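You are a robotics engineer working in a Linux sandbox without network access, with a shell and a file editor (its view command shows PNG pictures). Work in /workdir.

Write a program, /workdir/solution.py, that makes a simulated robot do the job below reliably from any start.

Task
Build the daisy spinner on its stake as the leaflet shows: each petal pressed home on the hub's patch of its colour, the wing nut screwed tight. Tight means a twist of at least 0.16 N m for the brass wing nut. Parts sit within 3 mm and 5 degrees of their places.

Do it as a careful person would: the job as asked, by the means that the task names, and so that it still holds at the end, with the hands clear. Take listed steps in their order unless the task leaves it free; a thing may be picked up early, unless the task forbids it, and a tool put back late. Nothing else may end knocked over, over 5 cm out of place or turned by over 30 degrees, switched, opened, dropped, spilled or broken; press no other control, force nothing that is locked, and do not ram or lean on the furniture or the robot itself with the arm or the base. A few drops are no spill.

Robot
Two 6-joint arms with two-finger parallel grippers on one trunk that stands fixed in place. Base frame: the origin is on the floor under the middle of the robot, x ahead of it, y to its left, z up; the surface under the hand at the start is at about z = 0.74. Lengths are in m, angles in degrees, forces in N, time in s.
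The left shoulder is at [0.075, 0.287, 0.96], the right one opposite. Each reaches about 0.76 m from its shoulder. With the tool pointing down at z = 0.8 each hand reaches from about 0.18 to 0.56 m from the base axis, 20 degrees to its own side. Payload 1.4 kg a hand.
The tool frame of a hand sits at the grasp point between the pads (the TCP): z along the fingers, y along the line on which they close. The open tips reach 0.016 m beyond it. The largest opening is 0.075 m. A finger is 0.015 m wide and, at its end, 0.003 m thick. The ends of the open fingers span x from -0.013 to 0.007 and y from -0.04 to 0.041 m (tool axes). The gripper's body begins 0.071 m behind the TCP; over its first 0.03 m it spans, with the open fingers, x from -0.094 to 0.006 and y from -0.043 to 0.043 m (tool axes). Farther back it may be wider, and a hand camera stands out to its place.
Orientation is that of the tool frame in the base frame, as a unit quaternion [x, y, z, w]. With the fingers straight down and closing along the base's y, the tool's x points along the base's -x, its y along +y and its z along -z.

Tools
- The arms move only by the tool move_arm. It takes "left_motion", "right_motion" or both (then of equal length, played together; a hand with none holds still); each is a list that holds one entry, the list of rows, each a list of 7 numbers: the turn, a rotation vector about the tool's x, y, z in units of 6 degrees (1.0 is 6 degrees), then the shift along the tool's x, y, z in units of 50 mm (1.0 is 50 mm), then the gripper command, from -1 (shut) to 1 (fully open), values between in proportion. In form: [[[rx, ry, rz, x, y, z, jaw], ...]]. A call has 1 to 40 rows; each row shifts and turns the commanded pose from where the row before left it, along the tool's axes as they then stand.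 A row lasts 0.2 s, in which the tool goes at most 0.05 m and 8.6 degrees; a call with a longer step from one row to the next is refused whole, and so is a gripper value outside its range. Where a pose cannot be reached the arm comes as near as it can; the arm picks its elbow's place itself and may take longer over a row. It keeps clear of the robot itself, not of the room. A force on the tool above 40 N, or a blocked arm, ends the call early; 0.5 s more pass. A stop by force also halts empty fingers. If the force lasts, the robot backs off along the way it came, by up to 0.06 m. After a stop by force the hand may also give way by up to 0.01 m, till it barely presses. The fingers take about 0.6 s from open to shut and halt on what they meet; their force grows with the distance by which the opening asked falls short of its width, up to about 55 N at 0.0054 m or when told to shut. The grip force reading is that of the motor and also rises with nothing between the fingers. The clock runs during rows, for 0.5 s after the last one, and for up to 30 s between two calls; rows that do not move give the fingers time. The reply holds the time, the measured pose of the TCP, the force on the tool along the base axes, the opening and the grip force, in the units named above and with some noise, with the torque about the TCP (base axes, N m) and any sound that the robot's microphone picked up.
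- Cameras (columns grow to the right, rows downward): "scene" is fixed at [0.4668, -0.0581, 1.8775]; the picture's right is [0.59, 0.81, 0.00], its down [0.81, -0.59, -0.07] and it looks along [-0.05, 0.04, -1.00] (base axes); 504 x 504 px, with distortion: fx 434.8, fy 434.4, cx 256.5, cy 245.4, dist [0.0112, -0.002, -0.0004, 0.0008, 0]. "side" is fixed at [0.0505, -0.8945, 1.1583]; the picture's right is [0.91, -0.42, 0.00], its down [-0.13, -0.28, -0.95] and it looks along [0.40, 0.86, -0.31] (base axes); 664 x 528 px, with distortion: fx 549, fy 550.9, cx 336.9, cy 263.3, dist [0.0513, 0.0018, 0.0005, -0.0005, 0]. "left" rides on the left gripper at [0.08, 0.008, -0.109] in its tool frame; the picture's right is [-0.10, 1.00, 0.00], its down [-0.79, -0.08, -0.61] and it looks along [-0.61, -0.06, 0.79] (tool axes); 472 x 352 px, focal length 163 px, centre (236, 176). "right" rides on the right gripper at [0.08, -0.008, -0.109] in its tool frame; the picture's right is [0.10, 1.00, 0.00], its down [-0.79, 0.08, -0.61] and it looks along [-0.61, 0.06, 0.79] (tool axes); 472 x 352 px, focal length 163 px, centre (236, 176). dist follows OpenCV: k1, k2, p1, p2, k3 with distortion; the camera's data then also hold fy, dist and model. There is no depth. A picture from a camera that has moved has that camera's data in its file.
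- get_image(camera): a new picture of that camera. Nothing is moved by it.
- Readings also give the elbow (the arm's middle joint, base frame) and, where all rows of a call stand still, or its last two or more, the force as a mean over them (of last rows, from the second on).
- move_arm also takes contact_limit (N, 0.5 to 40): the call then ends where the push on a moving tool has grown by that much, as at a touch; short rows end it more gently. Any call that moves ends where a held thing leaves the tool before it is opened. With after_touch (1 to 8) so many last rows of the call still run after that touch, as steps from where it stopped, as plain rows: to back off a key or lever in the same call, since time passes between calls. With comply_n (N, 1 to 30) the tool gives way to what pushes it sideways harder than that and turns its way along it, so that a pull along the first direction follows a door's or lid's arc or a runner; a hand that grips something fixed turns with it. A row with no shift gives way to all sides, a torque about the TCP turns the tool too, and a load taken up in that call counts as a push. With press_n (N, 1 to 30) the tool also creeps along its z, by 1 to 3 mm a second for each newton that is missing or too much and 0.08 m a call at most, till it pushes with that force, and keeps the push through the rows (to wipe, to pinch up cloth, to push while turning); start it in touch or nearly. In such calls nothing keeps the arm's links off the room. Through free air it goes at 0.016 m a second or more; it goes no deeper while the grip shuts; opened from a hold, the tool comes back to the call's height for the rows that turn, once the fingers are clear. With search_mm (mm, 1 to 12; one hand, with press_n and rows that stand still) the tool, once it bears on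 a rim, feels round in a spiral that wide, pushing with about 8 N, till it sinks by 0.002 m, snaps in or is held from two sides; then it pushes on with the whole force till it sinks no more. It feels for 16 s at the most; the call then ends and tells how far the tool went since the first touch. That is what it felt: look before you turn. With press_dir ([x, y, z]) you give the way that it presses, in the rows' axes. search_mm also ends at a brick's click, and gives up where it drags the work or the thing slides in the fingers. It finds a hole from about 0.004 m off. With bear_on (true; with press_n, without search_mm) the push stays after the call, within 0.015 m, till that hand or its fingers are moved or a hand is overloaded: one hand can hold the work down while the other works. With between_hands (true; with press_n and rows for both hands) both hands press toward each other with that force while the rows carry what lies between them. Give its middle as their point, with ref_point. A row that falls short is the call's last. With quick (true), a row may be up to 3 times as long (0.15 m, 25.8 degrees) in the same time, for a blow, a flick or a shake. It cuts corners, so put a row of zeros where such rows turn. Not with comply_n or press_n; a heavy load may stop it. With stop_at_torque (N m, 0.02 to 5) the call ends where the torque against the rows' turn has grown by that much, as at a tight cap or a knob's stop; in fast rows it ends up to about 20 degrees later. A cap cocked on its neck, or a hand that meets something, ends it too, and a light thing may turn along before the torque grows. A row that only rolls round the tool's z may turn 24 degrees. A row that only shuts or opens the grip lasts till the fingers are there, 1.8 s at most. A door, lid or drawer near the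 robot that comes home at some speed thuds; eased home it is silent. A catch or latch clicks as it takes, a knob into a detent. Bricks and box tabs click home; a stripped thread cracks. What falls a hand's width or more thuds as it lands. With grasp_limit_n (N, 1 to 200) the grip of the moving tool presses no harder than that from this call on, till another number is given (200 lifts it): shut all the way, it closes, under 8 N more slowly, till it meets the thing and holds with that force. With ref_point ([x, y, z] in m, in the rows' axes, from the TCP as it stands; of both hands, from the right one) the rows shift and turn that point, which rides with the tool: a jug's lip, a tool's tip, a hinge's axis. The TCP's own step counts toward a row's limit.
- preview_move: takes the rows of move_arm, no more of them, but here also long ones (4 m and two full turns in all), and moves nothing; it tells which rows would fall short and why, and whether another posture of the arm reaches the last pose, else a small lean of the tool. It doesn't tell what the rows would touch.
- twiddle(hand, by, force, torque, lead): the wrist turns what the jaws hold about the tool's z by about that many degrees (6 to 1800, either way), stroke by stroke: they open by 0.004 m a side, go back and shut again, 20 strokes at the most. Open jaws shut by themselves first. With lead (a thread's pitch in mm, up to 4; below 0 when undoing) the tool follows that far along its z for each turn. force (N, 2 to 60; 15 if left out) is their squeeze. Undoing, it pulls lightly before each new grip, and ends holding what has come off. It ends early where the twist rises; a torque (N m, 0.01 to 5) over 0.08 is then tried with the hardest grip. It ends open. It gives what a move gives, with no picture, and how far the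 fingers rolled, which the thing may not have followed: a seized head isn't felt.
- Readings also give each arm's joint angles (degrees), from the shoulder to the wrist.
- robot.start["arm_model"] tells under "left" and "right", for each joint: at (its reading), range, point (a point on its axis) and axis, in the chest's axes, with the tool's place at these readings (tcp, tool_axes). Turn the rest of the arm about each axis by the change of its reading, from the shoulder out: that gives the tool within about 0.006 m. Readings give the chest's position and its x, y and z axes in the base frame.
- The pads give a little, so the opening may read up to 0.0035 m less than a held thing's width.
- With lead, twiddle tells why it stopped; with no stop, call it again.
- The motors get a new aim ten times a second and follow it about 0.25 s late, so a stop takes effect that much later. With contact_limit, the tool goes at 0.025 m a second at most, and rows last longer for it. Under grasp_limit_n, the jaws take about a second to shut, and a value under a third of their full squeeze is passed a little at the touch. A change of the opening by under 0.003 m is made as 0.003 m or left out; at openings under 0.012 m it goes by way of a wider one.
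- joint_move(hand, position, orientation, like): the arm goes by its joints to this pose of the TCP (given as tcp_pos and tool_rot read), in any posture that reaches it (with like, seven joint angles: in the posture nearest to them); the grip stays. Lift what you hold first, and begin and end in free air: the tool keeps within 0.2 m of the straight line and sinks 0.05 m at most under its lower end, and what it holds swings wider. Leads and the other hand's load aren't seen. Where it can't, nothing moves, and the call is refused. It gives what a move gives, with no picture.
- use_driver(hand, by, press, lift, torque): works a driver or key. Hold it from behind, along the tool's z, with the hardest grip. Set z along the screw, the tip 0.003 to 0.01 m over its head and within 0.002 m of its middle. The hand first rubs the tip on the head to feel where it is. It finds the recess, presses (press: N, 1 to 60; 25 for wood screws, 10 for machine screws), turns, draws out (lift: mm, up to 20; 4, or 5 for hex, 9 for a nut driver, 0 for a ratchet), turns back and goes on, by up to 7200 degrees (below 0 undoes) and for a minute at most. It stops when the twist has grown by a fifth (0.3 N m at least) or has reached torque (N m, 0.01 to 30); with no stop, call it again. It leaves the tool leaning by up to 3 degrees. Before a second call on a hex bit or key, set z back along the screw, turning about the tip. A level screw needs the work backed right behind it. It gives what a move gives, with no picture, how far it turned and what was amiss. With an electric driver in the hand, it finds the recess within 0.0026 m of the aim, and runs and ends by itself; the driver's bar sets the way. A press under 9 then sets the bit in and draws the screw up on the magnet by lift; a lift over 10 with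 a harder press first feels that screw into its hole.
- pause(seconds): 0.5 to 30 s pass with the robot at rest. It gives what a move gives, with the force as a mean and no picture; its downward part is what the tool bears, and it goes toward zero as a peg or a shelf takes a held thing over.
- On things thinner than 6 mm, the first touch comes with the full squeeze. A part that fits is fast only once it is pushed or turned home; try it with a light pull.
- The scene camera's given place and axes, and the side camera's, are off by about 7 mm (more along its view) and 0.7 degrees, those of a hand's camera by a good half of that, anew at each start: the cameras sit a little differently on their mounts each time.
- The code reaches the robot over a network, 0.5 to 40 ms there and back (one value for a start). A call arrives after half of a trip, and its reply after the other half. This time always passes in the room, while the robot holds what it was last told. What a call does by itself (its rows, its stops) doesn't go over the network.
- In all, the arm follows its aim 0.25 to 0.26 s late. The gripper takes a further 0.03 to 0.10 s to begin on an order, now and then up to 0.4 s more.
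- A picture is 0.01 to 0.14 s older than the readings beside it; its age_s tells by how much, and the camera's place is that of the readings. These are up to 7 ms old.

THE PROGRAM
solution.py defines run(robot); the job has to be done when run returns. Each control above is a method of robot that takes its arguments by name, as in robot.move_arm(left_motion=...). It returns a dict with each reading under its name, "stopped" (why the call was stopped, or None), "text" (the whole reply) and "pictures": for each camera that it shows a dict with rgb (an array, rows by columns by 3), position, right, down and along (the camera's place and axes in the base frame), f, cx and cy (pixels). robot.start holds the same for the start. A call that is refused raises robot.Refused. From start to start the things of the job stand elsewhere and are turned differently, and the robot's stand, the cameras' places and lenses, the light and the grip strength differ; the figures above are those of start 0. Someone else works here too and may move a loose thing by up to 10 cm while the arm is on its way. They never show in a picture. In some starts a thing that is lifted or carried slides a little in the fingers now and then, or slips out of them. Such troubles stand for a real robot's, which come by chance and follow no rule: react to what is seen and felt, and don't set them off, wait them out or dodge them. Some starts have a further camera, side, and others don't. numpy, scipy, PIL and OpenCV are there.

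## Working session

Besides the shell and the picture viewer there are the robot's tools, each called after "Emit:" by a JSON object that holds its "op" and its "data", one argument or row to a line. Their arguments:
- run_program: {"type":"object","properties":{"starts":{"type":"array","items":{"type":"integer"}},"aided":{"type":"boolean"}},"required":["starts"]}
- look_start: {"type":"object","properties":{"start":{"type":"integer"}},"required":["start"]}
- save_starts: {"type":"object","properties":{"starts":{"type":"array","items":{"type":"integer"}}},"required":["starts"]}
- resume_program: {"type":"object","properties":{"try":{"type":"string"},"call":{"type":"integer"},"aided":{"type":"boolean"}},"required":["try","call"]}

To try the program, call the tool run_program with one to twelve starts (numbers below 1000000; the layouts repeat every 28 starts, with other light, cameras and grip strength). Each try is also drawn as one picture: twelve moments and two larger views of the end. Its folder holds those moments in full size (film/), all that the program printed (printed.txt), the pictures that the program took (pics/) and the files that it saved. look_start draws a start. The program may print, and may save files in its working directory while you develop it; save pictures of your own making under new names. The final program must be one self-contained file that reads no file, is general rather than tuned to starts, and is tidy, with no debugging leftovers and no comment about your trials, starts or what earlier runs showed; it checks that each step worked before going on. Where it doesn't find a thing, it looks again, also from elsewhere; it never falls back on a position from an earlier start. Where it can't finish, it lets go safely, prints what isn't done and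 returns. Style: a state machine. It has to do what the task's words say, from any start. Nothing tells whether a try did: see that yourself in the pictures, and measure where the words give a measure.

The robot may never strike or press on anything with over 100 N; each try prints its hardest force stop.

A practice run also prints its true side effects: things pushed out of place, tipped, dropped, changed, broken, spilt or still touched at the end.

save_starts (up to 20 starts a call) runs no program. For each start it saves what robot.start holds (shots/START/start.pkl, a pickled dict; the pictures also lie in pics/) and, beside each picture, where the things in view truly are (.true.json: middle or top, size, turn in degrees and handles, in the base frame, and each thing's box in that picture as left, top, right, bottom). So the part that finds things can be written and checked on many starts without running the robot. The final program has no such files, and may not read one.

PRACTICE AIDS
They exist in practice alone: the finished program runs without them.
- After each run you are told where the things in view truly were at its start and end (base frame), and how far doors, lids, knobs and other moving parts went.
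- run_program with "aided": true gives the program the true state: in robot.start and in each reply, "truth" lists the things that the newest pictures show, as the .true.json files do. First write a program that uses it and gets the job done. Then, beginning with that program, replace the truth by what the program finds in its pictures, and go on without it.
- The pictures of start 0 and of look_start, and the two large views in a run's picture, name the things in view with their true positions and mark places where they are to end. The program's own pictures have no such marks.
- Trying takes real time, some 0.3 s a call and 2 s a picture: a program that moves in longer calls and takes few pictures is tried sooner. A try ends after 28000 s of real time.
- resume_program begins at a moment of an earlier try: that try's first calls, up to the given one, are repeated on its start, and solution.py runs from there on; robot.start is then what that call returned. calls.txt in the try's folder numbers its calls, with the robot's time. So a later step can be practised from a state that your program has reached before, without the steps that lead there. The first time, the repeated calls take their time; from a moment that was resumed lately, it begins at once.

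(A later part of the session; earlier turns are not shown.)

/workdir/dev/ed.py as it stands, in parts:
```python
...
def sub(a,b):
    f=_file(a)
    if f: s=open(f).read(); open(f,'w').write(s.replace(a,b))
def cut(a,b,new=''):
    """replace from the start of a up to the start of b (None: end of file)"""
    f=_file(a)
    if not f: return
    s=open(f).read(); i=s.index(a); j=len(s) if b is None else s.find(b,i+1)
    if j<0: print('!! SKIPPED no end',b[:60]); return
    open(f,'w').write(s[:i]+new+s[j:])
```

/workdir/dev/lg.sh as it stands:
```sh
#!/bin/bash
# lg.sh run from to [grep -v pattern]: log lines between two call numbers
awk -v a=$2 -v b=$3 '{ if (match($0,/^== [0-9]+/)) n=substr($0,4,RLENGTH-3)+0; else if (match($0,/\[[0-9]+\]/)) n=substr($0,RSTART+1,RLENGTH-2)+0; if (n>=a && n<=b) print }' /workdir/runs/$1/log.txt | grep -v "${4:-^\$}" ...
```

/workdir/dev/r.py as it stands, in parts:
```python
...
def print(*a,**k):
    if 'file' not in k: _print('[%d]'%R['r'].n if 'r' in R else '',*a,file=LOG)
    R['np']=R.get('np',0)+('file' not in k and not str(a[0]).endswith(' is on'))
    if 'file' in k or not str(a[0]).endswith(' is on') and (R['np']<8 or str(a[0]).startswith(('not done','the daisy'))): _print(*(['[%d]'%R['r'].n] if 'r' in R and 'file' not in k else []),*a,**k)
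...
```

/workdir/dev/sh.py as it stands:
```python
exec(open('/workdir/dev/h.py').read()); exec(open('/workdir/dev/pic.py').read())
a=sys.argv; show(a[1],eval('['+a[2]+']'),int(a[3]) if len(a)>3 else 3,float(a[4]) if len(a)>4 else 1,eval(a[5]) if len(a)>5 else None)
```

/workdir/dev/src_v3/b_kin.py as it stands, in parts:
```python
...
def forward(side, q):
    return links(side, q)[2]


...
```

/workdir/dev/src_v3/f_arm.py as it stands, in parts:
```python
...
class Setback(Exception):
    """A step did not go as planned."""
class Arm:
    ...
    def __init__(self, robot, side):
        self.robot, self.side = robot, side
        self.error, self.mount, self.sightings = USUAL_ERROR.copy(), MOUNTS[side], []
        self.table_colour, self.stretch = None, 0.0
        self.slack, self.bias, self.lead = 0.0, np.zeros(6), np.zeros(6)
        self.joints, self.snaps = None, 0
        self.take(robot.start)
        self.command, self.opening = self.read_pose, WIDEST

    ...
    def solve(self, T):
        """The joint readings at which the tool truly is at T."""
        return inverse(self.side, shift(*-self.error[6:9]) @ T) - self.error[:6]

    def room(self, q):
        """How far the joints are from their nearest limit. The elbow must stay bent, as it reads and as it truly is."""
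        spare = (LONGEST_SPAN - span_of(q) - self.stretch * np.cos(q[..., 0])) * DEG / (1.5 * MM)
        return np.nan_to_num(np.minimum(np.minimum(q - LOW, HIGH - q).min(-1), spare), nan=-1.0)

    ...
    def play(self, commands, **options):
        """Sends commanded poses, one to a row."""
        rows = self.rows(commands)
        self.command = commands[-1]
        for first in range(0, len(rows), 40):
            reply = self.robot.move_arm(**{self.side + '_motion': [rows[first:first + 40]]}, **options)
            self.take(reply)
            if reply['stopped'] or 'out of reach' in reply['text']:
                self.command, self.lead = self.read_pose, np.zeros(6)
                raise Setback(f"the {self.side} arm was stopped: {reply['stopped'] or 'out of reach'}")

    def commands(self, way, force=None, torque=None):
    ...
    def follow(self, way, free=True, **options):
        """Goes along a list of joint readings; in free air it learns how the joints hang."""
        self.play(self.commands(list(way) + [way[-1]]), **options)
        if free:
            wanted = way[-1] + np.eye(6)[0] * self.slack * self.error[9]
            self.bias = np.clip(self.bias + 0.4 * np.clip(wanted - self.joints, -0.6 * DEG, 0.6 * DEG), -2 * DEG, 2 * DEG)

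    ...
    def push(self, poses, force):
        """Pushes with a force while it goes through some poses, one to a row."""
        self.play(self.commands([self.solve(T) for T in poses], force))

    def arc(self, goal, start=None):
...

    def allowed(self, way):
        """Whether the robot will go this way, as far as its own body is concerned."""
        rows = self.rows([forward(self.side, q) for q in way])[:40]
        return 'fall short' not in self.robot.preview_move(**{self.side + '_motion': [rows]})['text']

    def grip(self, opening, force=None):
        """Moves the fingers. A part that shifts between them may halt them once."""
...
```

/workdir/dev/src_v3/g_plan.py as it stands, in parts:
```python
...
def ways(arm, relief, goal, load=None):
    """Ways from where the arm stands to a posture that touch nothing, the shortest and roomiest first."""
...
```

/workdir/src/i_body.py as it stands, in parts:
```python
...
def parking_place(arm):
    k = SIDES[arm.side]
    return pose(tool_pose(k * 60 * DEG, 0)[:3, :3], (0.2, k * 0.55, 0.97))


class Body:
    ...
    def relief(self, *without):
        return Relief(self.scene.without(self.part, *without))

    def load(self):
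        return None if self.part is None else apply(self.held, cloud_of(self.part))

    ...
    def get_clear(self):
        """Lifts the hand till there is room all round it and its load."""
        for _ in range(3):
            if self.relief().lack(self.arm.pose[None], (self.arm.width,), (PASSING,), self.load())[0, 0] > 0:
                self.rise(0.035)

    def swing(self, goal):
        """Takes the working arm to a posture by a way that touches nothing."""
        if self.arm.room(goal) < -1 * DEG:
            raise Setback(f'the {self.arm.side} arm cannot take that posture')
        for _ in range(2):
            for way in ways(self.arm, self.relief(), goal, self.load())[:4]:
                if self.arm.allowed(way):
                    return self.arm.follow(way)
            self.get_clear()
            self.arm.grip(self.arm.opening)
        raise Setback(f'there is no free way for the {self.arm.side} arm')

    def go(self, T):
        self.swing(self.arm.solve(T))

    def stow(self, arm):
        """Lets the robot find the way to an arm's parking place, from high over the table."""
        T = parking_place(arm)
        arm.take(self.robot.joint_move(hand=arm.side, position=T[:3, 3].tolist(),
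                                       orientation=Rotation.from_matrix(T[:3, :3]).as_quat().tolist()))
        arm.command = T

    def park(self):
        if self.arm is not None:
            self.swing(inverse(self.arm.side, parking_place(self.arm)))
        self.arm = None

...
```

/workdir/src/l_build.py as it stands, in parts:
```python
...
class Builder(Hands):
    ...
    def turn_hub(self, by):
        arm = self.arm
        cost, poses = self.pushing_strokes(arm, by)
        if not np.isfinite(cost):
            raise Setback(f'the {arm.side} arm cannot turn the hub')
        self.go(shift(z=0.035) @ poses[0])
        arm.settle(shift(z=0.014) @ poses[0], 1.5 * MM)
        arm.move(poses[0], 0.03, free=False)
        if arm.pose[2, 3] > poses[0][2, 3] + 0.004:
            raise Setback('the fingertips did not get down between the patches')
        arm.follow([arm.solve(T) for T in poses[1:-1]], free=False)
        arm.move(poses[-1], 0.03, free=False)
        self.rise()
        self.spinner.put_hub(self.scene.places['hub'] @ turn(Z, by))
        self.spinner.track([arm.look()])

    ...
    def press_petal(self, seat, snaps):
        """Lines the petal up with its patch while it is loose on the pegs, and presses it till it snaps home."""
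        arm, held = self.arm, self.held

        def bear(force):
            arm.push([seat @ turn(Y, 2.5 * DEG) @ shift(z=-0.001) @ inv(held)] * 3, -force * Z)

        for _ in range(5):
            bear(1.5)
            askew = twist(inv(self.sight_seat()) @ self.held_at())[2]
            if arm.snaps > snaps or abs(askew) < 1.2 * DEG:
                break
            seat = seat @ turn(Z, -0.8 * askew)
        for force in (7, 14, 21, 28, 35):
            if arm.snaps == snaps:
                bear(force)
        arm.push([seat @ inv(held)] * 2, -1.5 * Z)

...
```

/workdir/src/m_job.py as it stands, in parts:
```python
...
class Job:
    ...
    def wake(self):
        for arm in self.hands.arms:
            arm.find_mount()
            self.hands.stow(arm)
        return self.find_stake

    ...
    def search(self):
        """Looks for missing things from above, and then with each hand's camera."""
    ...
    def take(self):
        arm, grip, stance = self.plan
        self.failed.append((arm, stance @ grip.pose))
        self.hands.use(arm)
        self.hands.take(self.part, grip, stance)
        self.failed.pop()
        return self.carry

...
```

```bash
cd /workdir; cat src/e_vision.py; cat dev/p2.py; cat dev/pic.py; cat dev/ed.py; cat solution.py
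```

```text
# ------------------------------------------------------------------ vision

TABLE_COLOUR = np.array([150.0, 160.0, 168.0])
# hue, its tolerance, least saturation, least and most strength (saturation plus half the brightness)
PAINTS = {'red': (1, 11, 0.42, 0, 9), 'orange': (25, 10, 0.55, 1.07, 9), 'yellow': (48, 11, 0.48, 0.95, 9),
          'green': (112, 24, 0.28, 0, 9), 'blue': (223, 14, 0.36, 0, 9), 'purple': (284, 24, 0.25, 0, 9),
          'brown': (18, 13, 0.3, 0, 1.0), 'wood': (23, 9, 0.42, 0, 1.12), 'pine': (34, 11, 0.24, 0, 1.05),
          'brass': (43, 18, 0.33, 0, 9), 'paper': (30, 35, 0.02, 0.4, 0.72)}
WORK_AREA = np.array([(x, y, TABLE) for x in np.arange(0.19, 0.66, 0.012) for y in np.arange(-0.55, 0.56, 0.012)])


def ramp(value, middle, width):
    return np.clip((value - middle) / np.float32(width) + 0.5, 0, 1)


def camera_pose(data):
    u, _, v = np.linalg.svd(np.column_stack([data['right'], data['down'], data['along']]))
    return pose(u @ v, data['position'])


class Picture:
    """A picture without distortion or colour cast, its camera's pose, and what stands in front of the camera."""

    def __init__(self, data, place, blockers=(), table_colour=None):
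        rgb = np.ascontiguousarray(data['rgb'])
        self.f, self.centre = data['f'], np.array([data['cx'], data['cy']]) - 0.5
        if 'dist' in data:
            lens = np.array([[self.f, 0, self.centre[0]], [0, data['fy'], self.centre[1]], [0, 0, 1]])
            plain = np.array([[self.f, 0, self.centre[0]], [0, self.f, self.centre[1]], [0, 0, 1]])
            rgb = cv2.undistort(rgb, lens, np.asarray(data['dist'], float), None, plain)
        self.size = np.array(rgb.shape[1::-1])
        self.pose, self.blockers = place, list(blockers)
        self.table_colour = self.find_table_colour(rgb, table_colour)
        self.rgb = (rgb * (TABLE_COLOUR / self.table_colour)).astype(np.float32)
        self.shares = {}

    def find_table_colour(self, rgb, expected):
        """The colour of the bare table, which serves as a grey card. It is the bluest of the large pale surfaces."""
        def tint(colours):
            return np.log(colours[..., ::2] / colours[..., 1:2])

        u, v = self.project(WORK_AREA[self.shows(WORK_AREA)]).round().astype(int).T
        colours = rgb[v, u].astype(float) + 1
        colour = TABLE_COLOUR if expected is None else expected
        colours = colours[(colours[:, 1] > 0.55 * colour[1]) & (abs(tint(colours) - tint(colour)).max(1) < 0.3)]
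        if expected is None and len(colours):
            colour = colours[np.argsort(colours[:, 2] / colours[:, 0])[int(0.75 * len(colours))]]
        for _ in range(2 if expected is None else 1):
            bare = abs(tint(colours) - tint(colour)).max(1) < 0.08
            if bare.sum() > 20:
                colour = np.median(colours[bare], 0)
        return colour

    def project(self, points):
        seen = apply(inv(self.pose), points)
        return self.f * seen[:, :2] / np.maximum(seen[:, 2:], 1e-3) + self.centre

    def ray(self, pixel):
        return self.pose[:3, :3] @ unit(np.r_[(pixel - self.centre) / self.f, 1])

    def detail(self, points):
        """About how many pixels a metre of the table takes at these points."""
        sights = self.pose[:3, 3] - points
        return self.f * np.sqrt(abs(sights[..., 2])) / np.linalg.norm(sights, axis=-1) ** 1.5

    def fronts(self, blockers):
        return [(shape, self.pose @ T) for shape, T in self.blockers] + list(blockers)

    def outlines(self, blockers):
        return [apply(T, corners) for shape, T in self.fronts(blockers) for corners in shape.corners]

    def shows(self, points, blockers=(), border=2):
        """Which points are inside the picture, with nothing known in front of them."""
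        pixels = self.project(points)
        shown = ((pixels > border) & (pixels < self.size - 1 - border)).all(1)
        for shape, place in self.fronts(blockers):
            back = inv(place)
            shown[shown] = ~shape.hides(apply(back, self.pose[:3, 3]), apply(back, points[shown]), 0.8 * MM, 2 * MM)
        return shown

    def share(self, paint):
        """How much each pixel looks like a paint, from 0 to 1."""
        if 'hsv' not in self.shares:
            self.shares['hsv'] = cv2.split(cv2.cvtColor(cv2.GaussianBlur(self.rgb, (0, 0), 0.6) / 255, cv2.COLOR_RGB2HSV))
        if paint not in self.shares:
            h, s, v = self.shares['hsv']
            if paint == 'dark':
                share = 1 - ramp(v, 0.45, 0.2)
            elif paint == 'vivid':
                share = ramp(s, 0.4, 0.1) * ramp(v, 0.3, 0.1)
            elif paint == 'table':
                share = ramp(-abs(h - 208), -45, 20) * ramp(s, 0.045, 0.03) * ramp(-s, -0.25, 0.06) * ramp(v, 0.3, 0.1)
            elif paint == 'white':
                share = ramp(v, 0.73, 0.1) * ramp(-s, -0.28, 0.1) * ramp(self.rgb[..., 0] - self.rgb[..., 2], -12, 10)
            else:
                hue, tolerance, least, weakest, strongest = PAINTS[paint]
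                share = (ramp(-abs((h - hue + 180) % 360 - 180), -tolerance, 0.7 * tolerance) * ramp(s, least, 0.14)
                         * ramp(s + v / 2, weakest, 0.12) * ramp(-s - v / 2, -strongest, 0.12) * ramp(v, 0.12, 0.1))
                if paint == 'brass':
                    share = np.maximum(share, ramp(v, 0.9, 0.1) * ramp(self.rgb[..., 0] - self.rgb[..., 2], -30, 10))
            self.shares[paint] = share.astype(np.float32)
        return self.shares[paint]


def sample(image, pixels, how=cv2.INTER_LINEAR):
    pixels = pixels.astype(np.float32)
    return cv2.remap(image, pixels[..., 0], pixels[..., 1], how, borderMode=cv2.BORDER_REPLICATE)


class Edges:
    """The edge points of a shape that should show in a picture, and the search for them across the edge."""

    def __init__(self, shape, T, picture, blockers=(), coloured=False):
        k, bounds = shape.edges_seen(apply(inv(T), picture.pose[:3, 3]))
        self.possible = int(bounds.sum())
        if coloured:
            k = k[bounds]
        k = k[picture.shows(apply(T, shape.points[k]), blockers)]
        self.picture, self.points, self.paints = picture, shape.points[k], shape.paints[k]
        self.pixels = picture.project(apply(T, self.points))
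        self.along = unit(picture.project(apply(T, self.points + 1e-4 * shape.along[k])) - self.pixels)
        outward = picture.project(apply(T, self.points + 1e-4 * unit(shape.outward[k]))) - self.pixels
        self.across = self.along[:, ::-1] * (1, -1)
        self.across *= np.where(np.sum(self.across * outward, 1) < 0, -1, 1)[:, None]

    def lines(self, steps, aside=0.0):
        return self.pixels[:, None] + steps[:, None] * self.across[:, None] + aside * self.along[:, None]

    def colour_along(self, steps):
        shares = np.zeros((len(self.points), len(steps)), np.float32)
        lines = self.lines(steps)
        for paint in set(self.paints):
            shares[self.paints == paint] = sample(self.picture.share(paint), lines[self.paints == paint])
        return shares

    def find_colour_ends(self, reach):
        """Offsets to where each point's paint ends, and their weights."""
        steps = np.arange(-reach - 2, reach + 2.1, 0.5)
        shares = self.colour_along(steps)
        fall = (shares[:, :-8] + shares[:, 2:-6] - shares[:, 6:-2] - shares[:, 8:]) / 2
        fall = fall + (shares[:, 3:-5] - shares[:, 5:-3]) / 4
        best = (fall * np.exp(-0.5 * (steps[4:-4] / reach) ** 2)).argmax(1)
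        return steps[4:-4][best], ramp(fall[np.arange(len(best)), best], 0.45, 0.4)

    def find_contrasts(self, reach):
        """Offsets to the nearest clear contrast, finer than a pixel, and their weights."""
        steps = np.arange(-reach - 1, reach + 1.01, 0.25)
        colours = sum(sample(self.picture.rgb, self.lines(steps, aside), cv2.INTER_CUBIC) for aside in (-0.5, 0.5))
        slope = 2 * np.linalg.norm(ndimage.gaussian_filter1d(colours, 2.0, axis=1, order=1), axis=2)
        before, at, after = slope[:, :-2], slope[:, 1:-1], slope[:, 2:]
        peaks = (at >= before) & (at > after) & (at > 5) & (abs(steps[1:-1]) <= reach)
        merit = peaks * np.sqrt(at) * np.exp(-2 * (steps[1:-1] / reach) ** 2)
        best = (np.arange(len(merit)), merit.argmax(1))
        fine = 0.125 * (before[best] - after[best]) / np.minimum(before[best] - 2 * at[best] + after[best], -1e-6)
        return steps[1:-1][best[1]] + np.clip(fine, -0.2, 0.2), peaks[best] * np.minimum(1, at[best] / 25)


COARSE, FINE = (10, 7, 5, 4), (2.5, 1.75, 1.5)
TRUSTED_POINTS = 300


def leeway(tilt, yaw, level, height, about=np.eye(4)):
    """How firmly a pose is known beforehand, if it may be off by so many degrees and mm in a frame fixed to the thing."""
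    return firmness_in(about, np.r_[np.radians([tilt, tilt, yaw]), level * MM, level * MM, height * MM])


def firmness_in(about, spread):
    R = about[:3, :3].T
    A = np.block([[R, np.zeros((3, 3))], [-R @ cross_matrix(about[:3, 3]), R]]) / np.asarray(spread)[:, None]
    return A.T @ A


def fit(shape, T, pictures, known, reaches=FINE, blockers=(), prior=None):
    """Moves a shape till its edges lie on those in the pictures. Returns its pose and how firmly that is known."""
    prior = T if prior is None else prior
    for reach in reaches:
        found = []
        for picture in pictures:
            edges = Edges(shape, T, picture, blockers, coloured=reach >= 3)
            if len(edges.points):
                offsets, weights = edges.find_colour_ends(reach) if reach >= 3 else edges.find_contrasts(reach)
                found.append((edges, edges.pixels + offsets[:, None] * edges.across, weights))
        for _ in range(3):
            firmness = known.copy()
            pull = firmness @ twist(inv(prior) @ T)
            for edges, targets, weights in found:
                picture = edges.picture
                local = inv(picture.pose) @ T
                seen = apply(local, edges.points)
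                flat = seen[:, :2] / seen[:, 2:]
                miss = np.sum((picture.f * flat + picture.centre - targets) * edges.across, 1)
                push = np.column_stack([edges.across, -np.sum(edges.across * flat, 1)]) * picture.f / seen[:, 2:]
                push = push @ local[:3, :3]
                J = np.hstack([np.cross(edges.points, push), push])
                w = weights / (1 + (miss / (0.3 * reach)) ** 2) / max(1.1, 0.5 * reach) ** 2
                w /= 1 + w.sum() / TRUSTED_POINTS
                firmness += J.T @ (J * w[:, None])
                pull += J.T @ (w * miss)
            T = T @ untwist(-np.linalg.solve(firmness, pull))
    return T, firmness


def silhouette(picture, outlines, corner, size):
    """A mask of convex bodies, each given by its corners, in a window of a picture."""
    mask = np.zeros(size[::-1], np.uint8)
    back = inv(picture.pose)
    for corners in outlines:
        corners = corners[apply(back, corners)[:, 2] > 0.01]
        if len(corners) > 2:
            cv2.fillConvexPoly(mask, cv2.convexHull(((picture.project(corners) - corner) * 8).astype(np.int32)), 1, shift=3)
    return mask


def search(shape, poses, picture, radius, blockers=()):
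    """Slides each pose level by up to a radius to where the colours match best. Returns scores and poses, best first."""
    middles = np.array([apply(T, shape.middle) for T in poses])
    pixels = picture.project(np.vstack([apply(T, shape.hull) for T in poses]))
    reach = math.ceil(min(90, radius * picture.f / max(0.05, apply(inv(picture.pose), middles[0])[2])))
    corner = np.floor(np.maximum(pixels.min(0) - 4, -reach)).astype(int)
    size = np.ceil(np.minimum(pixels.max(0) + 4, picture.size + reach)).astype(int) - corner
    if size.min() < 4:
        return []
    window = np.moveaxis(np.mgrid[:size[1] + 2 * reach, :size[0] + 2 * reach][::-1], 0, 2) + corner - reach
    shown = 1 - silhouette(picture, picture.outlines(blockers), corner - reach, size + 2 * reach)
    shown = (shown * ((window >= 0) & (window < picture.size)).all(2)).astype(np.float32)
    shares = {paint: shown * sample(picture.share(paint), window) for paint in shape.colours}
    offsets = np.hypot(*np.mgrid[-reach:reach + 1, -reach:reach + 1]) / reach
    found = []
    for T, middle in zip(poses, middles):
        scores, area = 0, 1
        for paint in shape.colours:
            mask = silhouette(picture, [apply(T, c) for c, own in shape.patches if own == paint], corner, size)
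            rim = cv2.dilate(mask, np.ones((7, 7), np.uint8)) - cv2.dilate(mask, np.ones((3, 3), np.uint8))
            scores = scores + cv2.matchTemplate(shares[paint], 2 * mask.astype(np.float32) - rim, cv2.TM_CCORR)
            scores = scores - 0.6 * cv2.matchTemplate(shown, mask.astype(np.float32), cv2.TM_CCORR)
            area += 1.4 * int(mask.sum())
        scores = scores / area - 0.03 * offsets - (offsets > 1)
        row, column = np.unravel_index(scores.argmax(), scores.shape)
        ray = picture.ray(picture.project(middle[None])[0] + (column - reach, row - reach))
        eye = picture.pose[:3, 3]
        found.append((float(scores.max()), shift(*(eye + ray * (middle[2] - eye[2]) / min(ray[2], -0.05) - middle)) @ T))
    return sorted(found, key=lambda option: -option[0])


def likeness(shape, T, picture, blockers=()):
    """How well a picture bears out a pose (0 to 1), and what part of the outline it could show."""
    edges = Edges(shape, T, picture, blockers, coloured=True)
    if len(edges.points) < 5:
        return 0.0, 0.0
    shares = edges.colour_along(np.array([-2.0, -1.2, 1.5, 2.2]))
    colour = np.clip(shares[:, :2].max(1) - shares[:, 2:].min(1), 0, 1)
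    offsets, weights = edges.find_contrasts(1.5)
    sharp = np.sqrt(weights) * np.exp(-0.5 * (offsets / 0.6) ** 2)
    return float(np.mean((colour + sharp) / 2)), len(edges.points) / edges.possible


_push=Arm.push
def push(s,poses,force):
    try: _push(s,poses,force)
    finally:
        _print('push',force[2],'miss',((apply(s.pose,TIP*Z)-apply(poses[-1],TIP*Z))*1000).round(1),'rot',tw(inv(poses[-1])@s.pose)[:3].round(1),'F',s.force.round(),'cmd',fmt(s.command),'q',(s.joints/DEG).round(), [l for l in s.reply['text'].split('\n') if not l.startswith(('left','right','chest','time'))][:3]); s.look()
Arm.push=push
_rise=Body.rise
def rise(s,*a):
    _rise(s,*a); _print('rise',fmt(s.arm.pose),'cmd',fmt(s.arm.command),fmt(s.arm.read_pose)); s.arm.look()
Body.rise=rise
STOP=lambda job,state: state.__name__=='carry' or state.__name__=='choose'
STOP=lambda job,state: R['r'].n>690 and state.__name__ in ('carry','choose')
RESUME=('045_start24',682)
"""pictures of a run by call number"""
def pic_files(run):
    calls=[l.split() for l in open(f'/workdir/runs/{run}/calls.txt') if l[0].isdigit()]
    ns=[int(c[0]) for c in calls if c[3]=='get_image']
    fs=sorted((f for f in glob.glob(f'/workdir/runs/{run}/pics/*.png') if not f.split('/')[-1].startswith('000')),key=lambda f:int(f.split('/')[-1].split('_')[0]))
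    return dict(zip(ns,fs))
def show(run,calls,cols=3,sc=1,box=None):
    F=pic_files(run); ims=[]
    for n in calls:
        im=np.array(Image.open(F[n]).convert('RGB')); im=im[box[1]:box[3],box[0]:box[2]] if box else im
        im=cv2.resize(im,None,fx=sc,fy=sc,interpolation=cv2.INTER_CUBIC); cv2.putText(im,str(n),(4,16),0,0.5,(255,255,0),1); ims.append(im)
    tile(ims,min(cols,len(ims)))
def last_ck(run,call):
    n=max(k for k in (int(f[:-4]) for f in os.listdir(f'/workdir/runs/{run}/ck') if f.endswith('pkl')) if k<=call); return load_ck(run,n)[0]
def replay(run,call,job=None,width=None):
    """the Picture of a call, posed as the program would have it (without the turret's play)"""
    f=pic_files(run)[call]; d=from_file(f)
    if 'scene' in f: return Picture(d,camera_pose(d))
    job=job or last_ck(run,call); arm=[a for a in job.hands.arms if a.side in f.split('/')[-1]][0]
    meta=f'/workdir/runs/{run}/ck/pics.txt'; M={int(l.split()[0]):np.array(l.split()[1:],float) for l in open(meta)} if os.path.exists(meta) else {}
    if call in M: width,P=M[call][0],M[call][1:].reshape(4,4)
    else: P=arm.true_pose(inverse(arm.side,camera_pose(d)@inv(MOUNTS[arm.side])),0)@arm.mount
    p=Picture(d,P,[(hand_shape_seen(arm.width if width is None else width),inv(arm.mount))],arm.table_colour); p.tool=P@inv(arm.mount); return p
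import glob as _g
def _file(a):
    F=[f for f in sorted(_g.glob('/workdir/src/*.py')) if a in open(f).read()]
    n=sum(open(f).read().count(a) for f in F)
    if n!=1: print('!! SKIPPED',n,'matches:',a[:70]); return None
    return F[0]
def sub(a,b):
    f=_file(a)
    if f: s=open(f).read(); open(f,'w').write(s.replace(a,b))
def cut(a,b,new=''):
    """replace from the start of a up to the start of b (None: end of file)"""
    f=_file(a)
    if not f: return
    s=open(f).read(); i=s.index(a); j=len(s) if b is None else s.find(b,i+1)
    if j<0: print('!! SKIPPED no end',b[:60]); return
    open(f,'w').write(s[:i]+new+s[j:])
exec(open('/workdir/dev/r.py').read())
exec(open('/workdir/dev/p2.py').read())
```

```bash
cd /workdir; grep -h "out of reach" runs/04[25]_start*/log.txt | cut -c1-120 | head; echo; for r in runs/045_start*; do echo -n "$r: "; grep -c "snap" $r/log.txt; done; W=150 dev/lg.sh 045_start24 640 720 "best_|bare" | head -70; grep -h "sight \|check_hold" runs/044_start24/log.txt | awk '{print $1,$2}' | tr '\n' ' ' | cut -c1-1500
```

```text
[153] take: the left arm was stopped: out of reach
[706] build_petal: the left arm was stopped: out of reach
[736] carry: the left arm was stopped: out of reach
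[1245] build_petal: the left arm was stopped: out of reach
[1252] carry: the left arm was stopped: out of reach

runs/045_start1: 6
runs/045_start10: 6
runs/045_start12: 6
runs/045_start13: 6
runs/045_start15: 6
runs/045_start2: 6
runs/045_start20: 6
runs/045_start24: 6
runs/045_start3: 6
runs/045_start6: 6
 [640] grip 0.0218 -> None w21.2
== 641 t841 cpu81 choose blue right
== 641 t841 cpu81 study blue right
 [647] update blue -> 0.8778 [120.9 0. -13. 480.9 -304.8 741.6]
== 647 t848 cpu82 decide blue right
 [647] best_take [120.9 0. -13. 480.9 -304.8 741.6] False -> (2.126,right,G(p-24 [0. 0. 6.] o28),[120.9 0. -7. 480.4 -305.1 741.4]) 
== 647 t848 cpu82 take blue right
 [650] sight blue [120.9 0. -13. 480.9 -304.8 741.6] -> [119.6 0.6 -12.9 479.5 -307.1 737.5] 
 [652] sight blue [119.6 0.6 -12.9 479.5 -307.1 737.5] -> [119.5 0.9 -12.9 479.4 -307.1 737.4] 
 [653] down miss [-0.3 0.5 -0.2] F[-0. -0. 3.]
 [654] sight blue [119.5 0.9 -12.9 479.4 -307.1 737.4] -> [119.4 0.9 -12. 478.9 -306.8 737.6] 
 [655] grip 0 200 -> None w13.3
 [657] check_hold -> 0.8844 chg [1.3 -1.8 -0.1 0.1 0.2 -0.5] plan [1.3 -1.8 -0.1 0.1 0.2 1.2] w13.3
== 657 t860 cpu82 carry blue right
 [657] best_put right G(p-26 [0. -0. 5.] o28) False -> ([-171.6 -1.1 -2.6 392.2 106.5 789.8],None) 
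== 657 t860 cpu82 build_petal blue right
 ! [659] stopped in row 11 (right hand): the held thing left the tool; the commanded pose is now the measured one None []
[659] build_petal: the right arm was stopped: stopped in row 11 (right hand): the held thing left the tool; the commanded pose is now the measured one
== 659 t862 cpu82 recover blue right
== 659 t862 cpu82 calibrate blue right
== 659 t862 cpu82 search blue right
 [662] update green -> 0.8636 [84.9 1. -0.6 352.9 338.1 764.8]
 [662] update blue -> 0.8394 [-178.9 0. -13. 492.6 -14.6 741.6]
 [662] update first rack -> 0.9081 [-89.8 0. 0. 398. -116.3 740. ]
 [662] update second rack -> 0.8826 [84.6 0. 0. 417.4 372.6 740. ]
 [662] update centre -> 0.9479 [-2. 0. 0. 234.9 336.6 740. ]
 [662] update nut -> 0.6944 [65.4 33.3 13. 318.9 271. 741.1]
== 662 t868 cpu83 choose blue None
== 662 t868 cpu83 study blue None
 [668] update blue -> 0.8235 [-176.5 0. -13. 492.6 -17. 741.6]
 [668] update first rack -> 0.8335 [-89.6 0. 0. 397.8 -121.4 740. ]
== 668 t878 cpu84 decide blue right
 [668] best_take [-176.5 0. -13. 492.6 -17. 741.6] False -> (5.214,left,G(p-36 [0. 0. 6.] o22),[-176.5 0. -7. 492.6 -17.6 741.4]) 
== 668 t878 cpu84 take blue right
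 [673] sight blue [-176.5 0. -13. 492.6 -17. 741.6] -> [-178. 4.8 -19.1 494.4 -13.7 748.5] 
 [675] sight blue [-178. 4.8 -19.1 494.4 -13.7 748.5] -> [-178.2 4.7 -21.9 494.3 -13.9 748.1] 
 [676] down miss [-1.6 -0.5 -1.5] F[-1. 1. 1.]
 [677] sight blue [-178.2 4.7 -21.9 494.3 -13.9 748.1] -> [-178.2 3.4 -23.2 494.3 -14.2 746.1] 
 [678] down miss [-1.1 0.2 -0.7] F[-0. 0. 0.]
 [679] sight blue [-178.2 3.4 -23.2 494.3 -14.2 746.1] -> [-178. 3.8 -20.4 495.3 -14.8 744.8] 
 [680] grip 0 200 -> None w13.3
 [682] check_hold -> 0.67 chg [0.6 -2.7 0.1 1.7 0.5 -0.7] plan [0.6 -2.7 0.1 -0.3 0.5 0. ] w13.3
== 682 t898 cpu84 carry blue left
 [682] best_put left G(p-39 [1. -0. 6.] o22) False -> ([-171.6 -1.1 -2.6 392.2 106.5 789.8],None) 
== 682 t898 cpu84 build_petal blue left
 [685] check_hold -> 0.7357 chg [-0.7 -0.3 0.1 -0.6 -0. -0.6] plan [-0.1 -3. 0.2 -0.9 0.5 -0.6] w13.3
 [688] check_hold -> 0.6454 chg [0.1 0.9 -0.4 -0.2 0.1 -1.5] plan [0. -2.1 -0.1 -1.1 0.5 -2.1] w13.3
 [688] track -> 0.7441 [-52.1 1.8 -0. 422.9 113.2 777.5]
 [692] check_hold -> 0.8414 chg [0.2 2.5 -0.1 -0.3 -0. 1.9] plan [0.2 0.4 -0.2 -1.5 0.5 -0.2] w13.3
 [692] track ((.,[-172.4 1.5 -1.6 394.8 107.7 805. ])) -> 0.7523 [-51.5 1.6 -0.3 421.9 113.2 777.4]
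 [692] sight_seat -> [-171.5 -1. -1.3 393.4 108.7 789.7] rel [-0.3 2.5 -0.8 -1. 0.9 15.3]
 [694] check_hold -> 0.8497 chg [-0.3 0. -0.1 -0. 0.1 -0. ] plan [-0.1 0.4 -0.3 -1.5 0.6 -0.2] w13.3
 [694] track ((.,[-171.8 -1. -1.8 392.8 106.8 801.6])) -> 0.7749 [-51.4 1.5 -0.5 421.7 113.1 777.3]
 [694] sight_seat -> [-171.4 -1.2 -1. 393.2 108.6 789.7] rel [-0.8 0.2 -0.3 0.9 1.5 11.9]
 [698] settle x4 miss [0.3 0.9 -0.9] F[0. 1. -0.]
 [699] down miss [0.1 -0.6 0. ] F[-1. 0. 1.]
 [701] check_hold -> 0.8388 chg [-0.1 -0.1 0.4 0. -0.6 -0.2] plan [-0.2 0.3 0.1 -1.5 -0. -0.4] w13.3
 [701] track ((.,[-171.1 0.6 -1.2 393. 108.5 788.1])) -> 0.7357 [-51.5 0.4 0.3 420.9 113.1 777.8]
 [701] sight_seat -> [-171.5 0.1 -0.5 392.1 108.7 789.6] rel [-0.7 0.6 0.4 -0.9 0.3 -1.5]
[706] build_petal: the left arm was stopped: out of reach
== 706 t920 cpu85 recover blue left
== 708 t923 cpu85 carry blue aside left
 [708] best_put left G(p-36 [2. -0. 7.] o22) True -> ([90. 0. -13. 257. -142. 741.6],[90. 0. -13. 257. -142. 741.6]) 
 [713] grip 0 -> None w13.6
 [718] grip 0 -> None w13.6
[718] carry: there is no free way for the left arm
== 718 t927 cpu88 recover blue aside left
== 718 t927 cpu88 carry blue aside left
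 [718] best_put left G(p-36 [2. -0. 7.] o22) True -> ([90. 0. 0. 259. -182. 744.5],[90. 0. -13. 259. -182. 741.6]) 
[61] sight [63] sight [65] sight [68] check_hold [71] check_hold [86] sight [88] sight [90] sight [93] check_hold [96] check_hold [111] sight [113] sight [115] sight [118] check_hold [121] check_hold [134] sight [136] sight [148] sight [150] sight [152] sight [155] check_hold [158] check_hold [181] sight [183] sight [185] sight [188] check_hold [191] check_hold [193] check_hold [195] check_hold [202] check_hold [207] check_hold [220] sight [222] sight [224] sight [227] check_hold [230] check_hold [243] sight [245] sight [247] sight [249] sight [252] check_hold [255] check_hold [257] check_hold [259] check_hold [266] check_hold [273] check_hold [280] check_hold [304] sight [306] sight [308] sight [311] check_hold [327] sight [329] sight [331] sight [341] sight [343] sight [345] sight [357] sight [359] sight [361] sight [364] check_hold [367] check_hold [369] check_hold [371] check_hold [378] check_hold [383] check_hold [398] sight [400] sight [402] sight [404] sight [418] sight [420] sight [422] sight [434] sight [436] sight [438] sight [441] check_hold [444] check_hold [446] check_hold [448] check_hold [455] check_hold [462] check_hold [469] check_hold [476] check_hold [483] check_hold [488] check_hold [501] sight [503] sight [505] sight [508] check_hold [511] check_hold [524] sight [526] sight [528] sight [531] check_hold [534] check_hold [549] sight [551] sight [553] sight [555] sight [567] sight [569] sight [571] sight [574] check_hold [577] check_hold [590] sight [592] si
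```

```bash
cd /workdir; python3 dev/sh.py 045_start24 650,654,657,673,677,682 3 2.2 "(120,90,350,300)"
```

```text
(no output)
```

View /workdir/view/a.png

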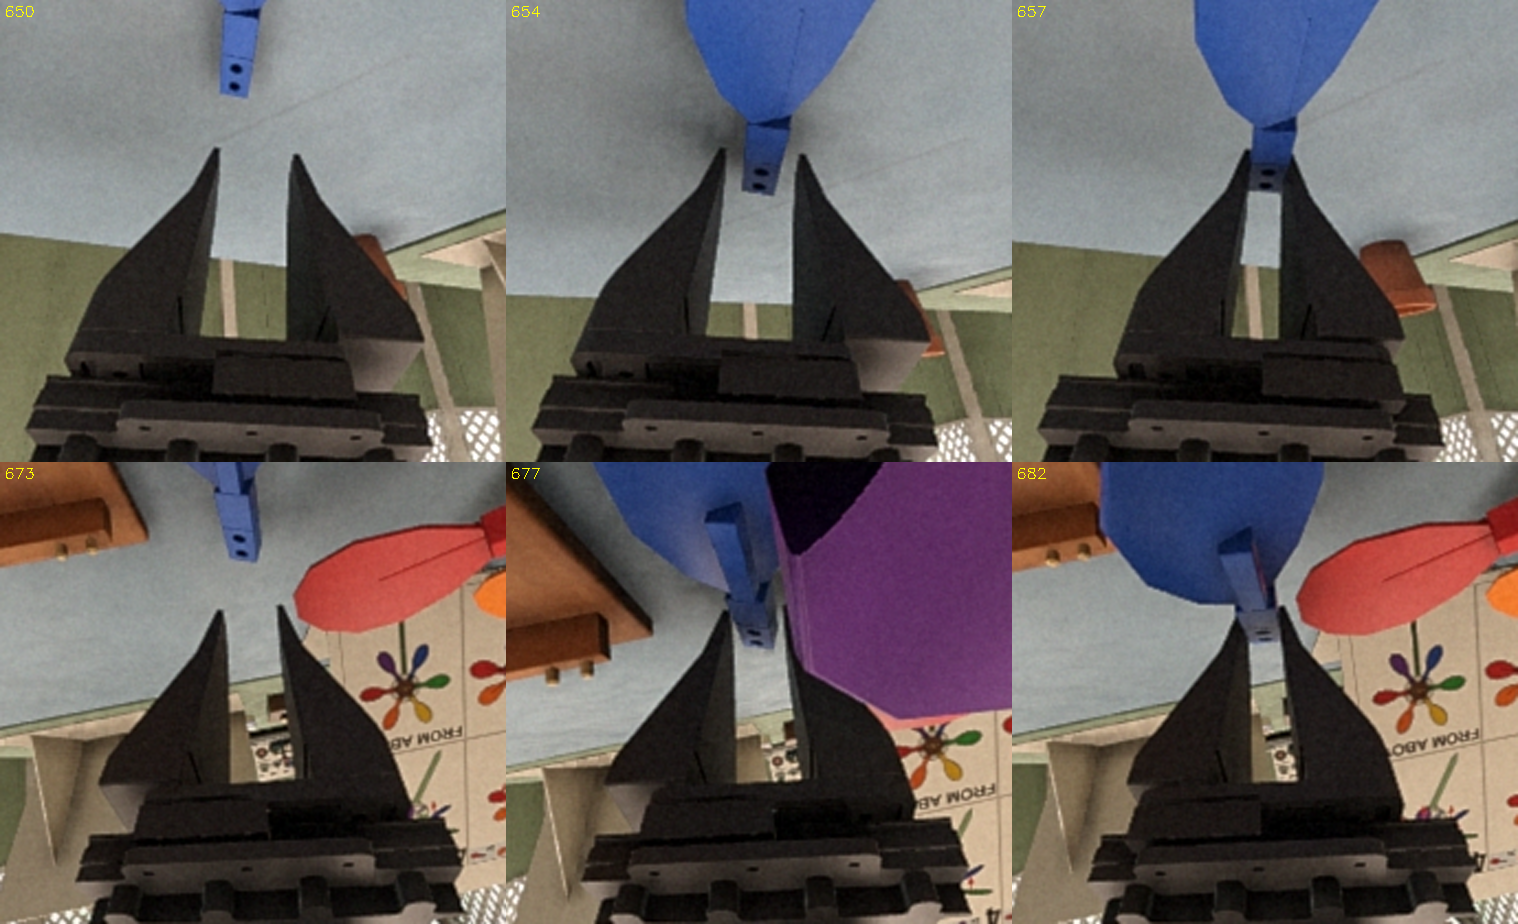

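```bash
cd /workdir; cat dev/d.py; cat dev/h.py; cat dev/lg.sh; ls runs | tail -30 | tr '\n' ' '; df -h . | tail -1
```

```text
"""dev: helpers that go with the final modules"""
exec(open('/workdir/dev/h.py').read())
def stake_truth(t):
    a=(t['yaw']+90)*DEG; return pose(rot(Z*a),(t['centre'][0],t['centre'][1],TABLE))@shift(0.1175)
def petal_truth(t):
    col=t['name'].split()[0]; return pose(rot(Z*(t['yaw']+PATCHES[col])*DEG)@rot(-X*t['tilt']*DEG),t['centre'])@shift(-0.049,0,-0.0073)
def world(tr):
    W={'robot':np.eye(4)}; W['stake']=W['cradle']=stake_truth(tr['spinner stake'])
    for n,t in tr.items():
        c=np.array(t['centre']); R=rot(Z*t['yaw']*DEG)
        if n.endswith(' petal'): W[n.split()[0]]=petal_truth(t)
        elif 'rack' in n: W[('first' if 'left' in n else 'second')+' rack']=pose(R,(*c[:2],TABLE))
        elif 'hub' in n: W['hub']=pose(R,(*c[:2],TABLE))
        elif 'centre' in n: W['centre']=pose(R,(*c[:2],c[2]-0.008))
        elif 'nut' in n: W['nut']=pose(R@rot(X*90*DEG),c)@shift(z=-0.0125)
        elif 'leaflet' in n: W['leaflet']=pose(R@rot(Z*90*DEG),(*c[:2],TABLE))@shift(-0.0965)
    return W
TR=pickle.load(open('/workdir/dev/truths.pkl','rb'))
START=int(os.getcwd().split('start')[-1]) if '_start' in os.getcwd() else None
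def pack(p,width=0.075):
    d=dict(p.__dict__); d['shares']={}; d['rgb']=np.clip(np.round(p.rgb*(p.table_colour/TABLE_COLOUR)),0,255).astype(np.uint8); d['blockers']=[(None,T) for s,T in p.blockers]; d['width']=width; return d
def unpack(d):
    p=Picture.__new__(Picture); p.__dict__.update(d); p.rgb=(p.rgb*(TABLE_COLOUR/p.table_colour)).astype(np.float32); p.shares={}; p.blockers=[(hand_shape_seen(d['width']),T) for s,T in d['blockers']]; return p
PARTS=['hub','yellow','orange','red','purple','blue','green','centre','nut']
import json
def from_file(f,tc=None):
    d=json.load(open(f[:-4]+'.json')); d['rgb']=np.array(Image.open(f).convert('RGB')); return d
def head(f):
    """the definitions of a test script"""
    exec(open(f'/workdir/dev/{f}.py').read().split("\nif __name__")[0],globals())
"""dev harness: the src modules, a logging robot, drawing"""
import glob, pickle, time, sys, os
for _f in sorted(glob.glob('/workdir/src/*.py')): exec(compile(open(_f).read(),_f,'exec'))
np.set_printoptions(precision=2, suppress=True, linewidth=190)
from PIL import Image
def down(yaw,pitch=0,p=(0,0,0),roll=0): return pose(rot(Z*yaw)@rot(X*roll)@rot(-Y*pitch)@np.diag([-1.,1,-1]),p)
def tw(T): v=twist(T); return np.r_[np.degrees(v[:3]),v[3:]*1000]
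def ypr(T): return np.r_[Rotation.from_matrix(T[:3,:3]).as_euler('ZYX',degrees=True),T[:3,3]*1000]
def overlay(pic,items,half=None,size=440,at=None):
    uvs=[Edges(s,T,pic,[o for o in items if o[0] is not s]).pixels for s,T in items]; u=uvs[0] if len(uvs[0]) else pic.centre[None]
    c=(u.max(0)+u.min(0))/2 if at is None else pic.project(np.array([at]))[0]; h=half or (u.max(0)-u.min(0)).max()/2+10; sc=size/2/h
    A=np.array([[sc,0,-(c[0]-h)*sc],[0,sc,-(c[1]-h)*sc]]); im=cv2.warpAffine(np.clip(pic.rgb,0,255).astype(np.uint8),A,(size,size),flags=cv2.INTER_CUBIC)
    for uv,col in zip(uvs,[(0,255,255),(255,0,255),(0,0,0)]*5):
        for p in uv@A[:,:2].T+A[:,2]: cv2.circle(im,(int(p[0]*16),int(p[1]*16)),12,col,-1,cv2.LINE_AA,4)
    return im
def tile(ims,cols,f='/workdir/view/a.png'):
    ims=ims+[ims[0]*0]*(-len(ims)%cols); Image.fromarray(np.vstack([np.hstack(ims[i:i+cols]) for i in range(0,len(ims),cols)])).save(f)
class Spy:
    """passes calls on; keeps the newest truth and counts calls"""
    def __init__(s,r): s.r=r; s.start=r.start; s.Refused=r.Refused; s.n=0; s.truth={t['name']:t for t in r.start.get('truth',[])}; s.last=None
    def __getattr__(s,name):
        def f(**k):
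            r=getattr(s.r,name)(**k); s.n+=1; s.last=r
            s.truth.update({t['name']:t for t in r.get('truth',[])})
            for l in r['text'].split('\n'):
                if any(w in l for w in ('sound','heard','click','thud','crack','left the','slid')): print('   !',s.n,l[:200])
            return r
        return f
def slim(p):
    import copy; q=copy.copy(p); q.shares={}; q.rgb=q.rgb.astype(np.float16); q.blockers=[(None,T) for s,T in p.blockers]; return q.__dict__
def fat(d):
    p=Picture.__new__(Picture); p.__dict__.update(d); p.rgb=p.rgb.astype(np.float32); p.shares={}; p.blockers=[(hand_shape_seen(d.get('width',0.075)),T) for s,T in d['blockers']]; return p
#!/bin/bash
# lg.sh run from to [grep -v pattern]: log lines between two call numbers
awk -v a=$2 -v b=$3 '{ if (match($0,/^== [0-9]+/)) n=substr($0,4,RLENGTH-3)+0; else if (match($0,/\[[0-9]+\]/)) n=substr($0,RSTART+1,RLENGTH-2)+0; if (n>=a && n<=b) print }' /workdir/runs/$1/log.txt | grep -v "${4:-^\$}" | sed 's/  */ /g; s/\[ /[/g' | cut -c1-${W:-170}
042_start14 042_start15 042_start18 042_start3 042_start5 042_start7 042_start8 042_start9 043_start3 044_start1 044_start10 044_start12 044_start14 044_start15 044_start2 044_start20 044_start24 044_start3 044_start6 045_start1 045_start10 045_start12 045_start13 045_start15 045_start2 045_start20 045_start24 045_start3 045_start6 046_start24 /dev/vda        252G  6.8G   75G   9% /
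```

```bash
cd /workdir; cp -r src dev/src_v4; cat > /tmp/e1.py <<'P'
exec(open('/workdir/dev/ed.py').read())
sub("self.command, self.opening = self.read_pose, WIDEST","self.command, self.adrift, self.opening = self.read_pose, False, WIDEST")
sub("""            if reply['stopped'] or 'out of reach' in reply['text']:
                self.command, self.lead = self.read_pose, np.zeros(6)
                raise Setback(f"the {self.side} arm was stopped: {reply['stopped'] or 'out of reach'}")
""","""            if reply['stopped']:
                self.command, self.lead = self.read_pose, np.zeros(6)
                raise Setback(f"the {self.side} arm was {reply['stopped']}")
            if 'out of reach' in reply['text']:
                # The robot's own aim has fallen short as well, and is only roughly known till the next jump.
                self.command, self.adrift = forward(self.side, self.joints + self.lead + self.bias), True
                raise Setback(f'the {self.side} arm fell short')

    def jump(self, command):
        \"\"\"Lets the robot find its own way to a commanded pose, through free air.\"\"\"
        self.take(self.robot.joint_move(hand=self.side, position=command[:3, 3].tolist(),
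                                        orientation=Rotation.from_matrix(command[:3, :3]).as_quat().tolist()))
        self.command, self.adrift = command, False
""")
sub("""        \"\"\"Pushes with a force while it goes through some poses, one to a row.\"\"\"
        self.play(self.commands([self.solve(T) for T in poses], force))
""","""        \"\"\"Pushes with a force while it goes through some poses, one to a row, unless that is beyond the arm.\"\"\"
        commands = self.commands([self.solve(T) for T in poses], force)
        if self.allowed(commands):
            self.play(commands)
""")
sub("""    def allowed(self, way):
        \"\"\"Whether the robot will go this way, as far as its own body is concerned.\"\"\"
        rows = self.rows([forward(self.side, q) for q in way])[:40]
        return 'fall short' not in self.robot.preview_move(**{self.side + '_motion': [rows]})['text']
""","""    def allowed(self, commands):
        \"\"\"Whether the robot will follow some commands, as far as its joints and its own body are concerned.\"\"\"
        return 'fall short' not in self.robot.preview_move(**{self.side + '_motion': [self.rows(commands)[:40]]})['text']
""")
cut("""        if self.arm.room(goal) < -1 * DEG:""","    def go(self, T):","""        arm = self.arm
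        if arm.room(goal) < -1 * DEG:
            raise Setback(f'the {arm.side} arm cannot take that posture')
        for _ in range(2):
            for way in ways(arm, self.relief(), goal, self.load())[:4]:
                if arm.allowed([forward(arm.side, q) for q in way]):
                    arm.follow(way)
                    return arm.jump(arm.command) if arm.adrift else None
            self.get_clear()
            arm.grip(arm.opening)
        raise Setback(f'there is no free way for the {arm.side} arm')

""")
cut("    def stow(self, arm):","    def park(self):","")
sub("            self.hands.stow(arm)\n","            arm.jump(parking_place(arm))\n")
sub("for force in (7, 14, 21, 28, 35):","for force in (7, 14, 21, 28):")
P
python3 /tmp/e1.py; grep -h -B0 "heard\|! \[" runs/045_start{1,2,3}/log.txt | head -5; python3 - <<'P'
import re,glob
# calls between the last sight_seat and the snap
out=[]
for f in sorted(glob.glob('/workdir/runs/04[25]_start*/log.txt')):
    last=None; o=[]
    for l in open(f):
        m=re.search(r'\[(\d+)\]',l)
        if not m: continue
        n=int(m.group(1))
        if 'sight_seat' in l or ' down ' in l: last=n
        if 'snap' in l and '!' in l: o.append(n-last)
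    print(f.split('/')[-2],o)
P
```

```text
   ! [288] None snap ['heard: snap']
--
   ! [341] None snap ['heard: snap']
--
   ! [401] None snap ['heard: snap']
042_start0 [1, 1, 2, 1, 2, 1]
042_start11 [2, 1, 1, 2, 1, 1]
042_start14 []
042_start15 [1, 1, 1]
042_start18 [2, 1, 1, 2, 1, 1]
042_start3 []
042_start5 [1, 1, 1, 1, 1, 1]
042_start7 [1, 2, 2, 1, 2, 1]
042_start8 [1, 1, 1, 1, 1, 1]
042_start9 [1, 1, 1, 1, 1, 1]
045_start1 [2, 1, 1, 3, 2, 1]
045_start10 [1, 2, 1, 2, 2, 1]
045_start12 [3, 2, 2, 1, 1, 1]
045_start13 [1, 2, 4, 2, 1, 1]
045_start15 [2, 1, 1, 1, 1, 1]
045_start2 [2, 2, 1, 2, 1, 1]
045_start20 [2, 2, 1, 1, 2, 1]
045_start24 [1, 1, 2, 1]
045_start3 [2, 1, 5, 1, 1, 1]
045_start6 [2, 1, 2, 2, 2, 1]
```

```bash
cd /workdir; for r in 3 13; do grep -B7 -A3 "heard: snap" runs/045_start$r/log.txt | awk 'BEGIN{RS="--\n"} NR==3' | sed 's/  */ /g' | cut -c1-170; echo; done
```

```text
 [313] check_hold -> 0.9017 chg [0.1 0.2 0. 0.3 0. 0.2] plan [ 1.3 -1.7 -0.4 1.3 0.2 1.9] w13.5
 [316] check_hold -> 0.8889 chg [ 0.5 -0.5 -0. -0.1 0.1 -0. ] plan [ 1.8 -2.3 -0.4 1.2 0.3 1.9] w13.5
 [316] track -> 0.8352 [173.8 -0.1 -2.6 464. 105.6 776.9]
 [320] check_hold -> 0.8888 chg [-0.3 0.5 0.1 0.2 -0.2 0.2] plan [ 1.5 -1.7 -0.3 1.4 0.1 2.1] w13.5
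 [320] track ((.,[174.1 0.7 -2.6 436.1 107.3 802.5])) -> 0.7547 [173.6 -0.4 -2.4 463. 105.7 776.7]
 [320] sight_seat -> [173.6 -0.4 -2.4 434.1 108.5 788.7] rel [-0.2 1.1 0.5 -2. 0.4 13.9]
 [324] settle x4 miss [-0.9 0.8 0.8] F[-2. 1. -0.]
 ! [325] None snap ['heard: snap']
 [325] down miss [0.3 0. 1.6] F[-2. 1. 0.]
 [327] check_hold -> 0.884 chg [ 0.1 -0.1 -0. -0.1 0.1 0.2] plan [ 1.6 -1.8 -0.3 1.3 0.1 2.3] w13.5
 [327] track ((.,[173.4 1.6 -2.2 434.5 107.8 788.8])) -> 0.7018 [175.2 0.6 -1.9 463.2 105.7 776.9]


 [332] check_hold -> 0.8633 chg [-0.5 0.4 0.1 0.1 -0.1 0.2] plan [ 0.7 -1.8 -0.1 0.4 0.1 2. ] w13.4
 [335] check_hold -> 0.86 chg [ 0.4 -0.5 -0. 0.1 0.2 0.1] plan [ 1.1 -2.3 -0.2 0.5 0.3 2.1] w13.4
 [335] track -> 0.7217 [174.9 0.4 -1.5 459.2 56.6 777.7]
 [339] check_hold -> 0.8337 chg [ 0.5 -0.1 0. -0.1 -0.1 0.1] plan [ 1.6 -2.4 -0.2 0.4 0.2 2.2] w13.4
 [339] track ((.,[175. 0.4 -1.1 430.1 58.3 802.1])) -> 0.6025 [175. 0.2 -1.7 458.8 57.7 777.2]
 [339] sight_seat -> [175. 0.2 -1.7 429.7 59.9 788.9] rel [ 0.6 0.2 -0. -0.6 1.1 13.3]
 [342] settle x3 miss [-0.3 -0. -1.2] F[-0. 1. 0.]
 ! [343] None snap ['heard: snap']
 [343] down miss [ 0.5 -0.4 1.5] F[-0. 0. -0.]
 [345] check_hold -> 0.8547 chg [-0. -0. -0. 0. -0. 0.1] plan [ 1.6 -2.4 -0.2 0.4 0.2 2.3] w13.4
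 [345] track ((.,[174.9 2.6 -1.3 430.2 58.6 788.9])) -> 0.5378 [175.5 1.4 -2. 458.9 56.7 777.7]
```

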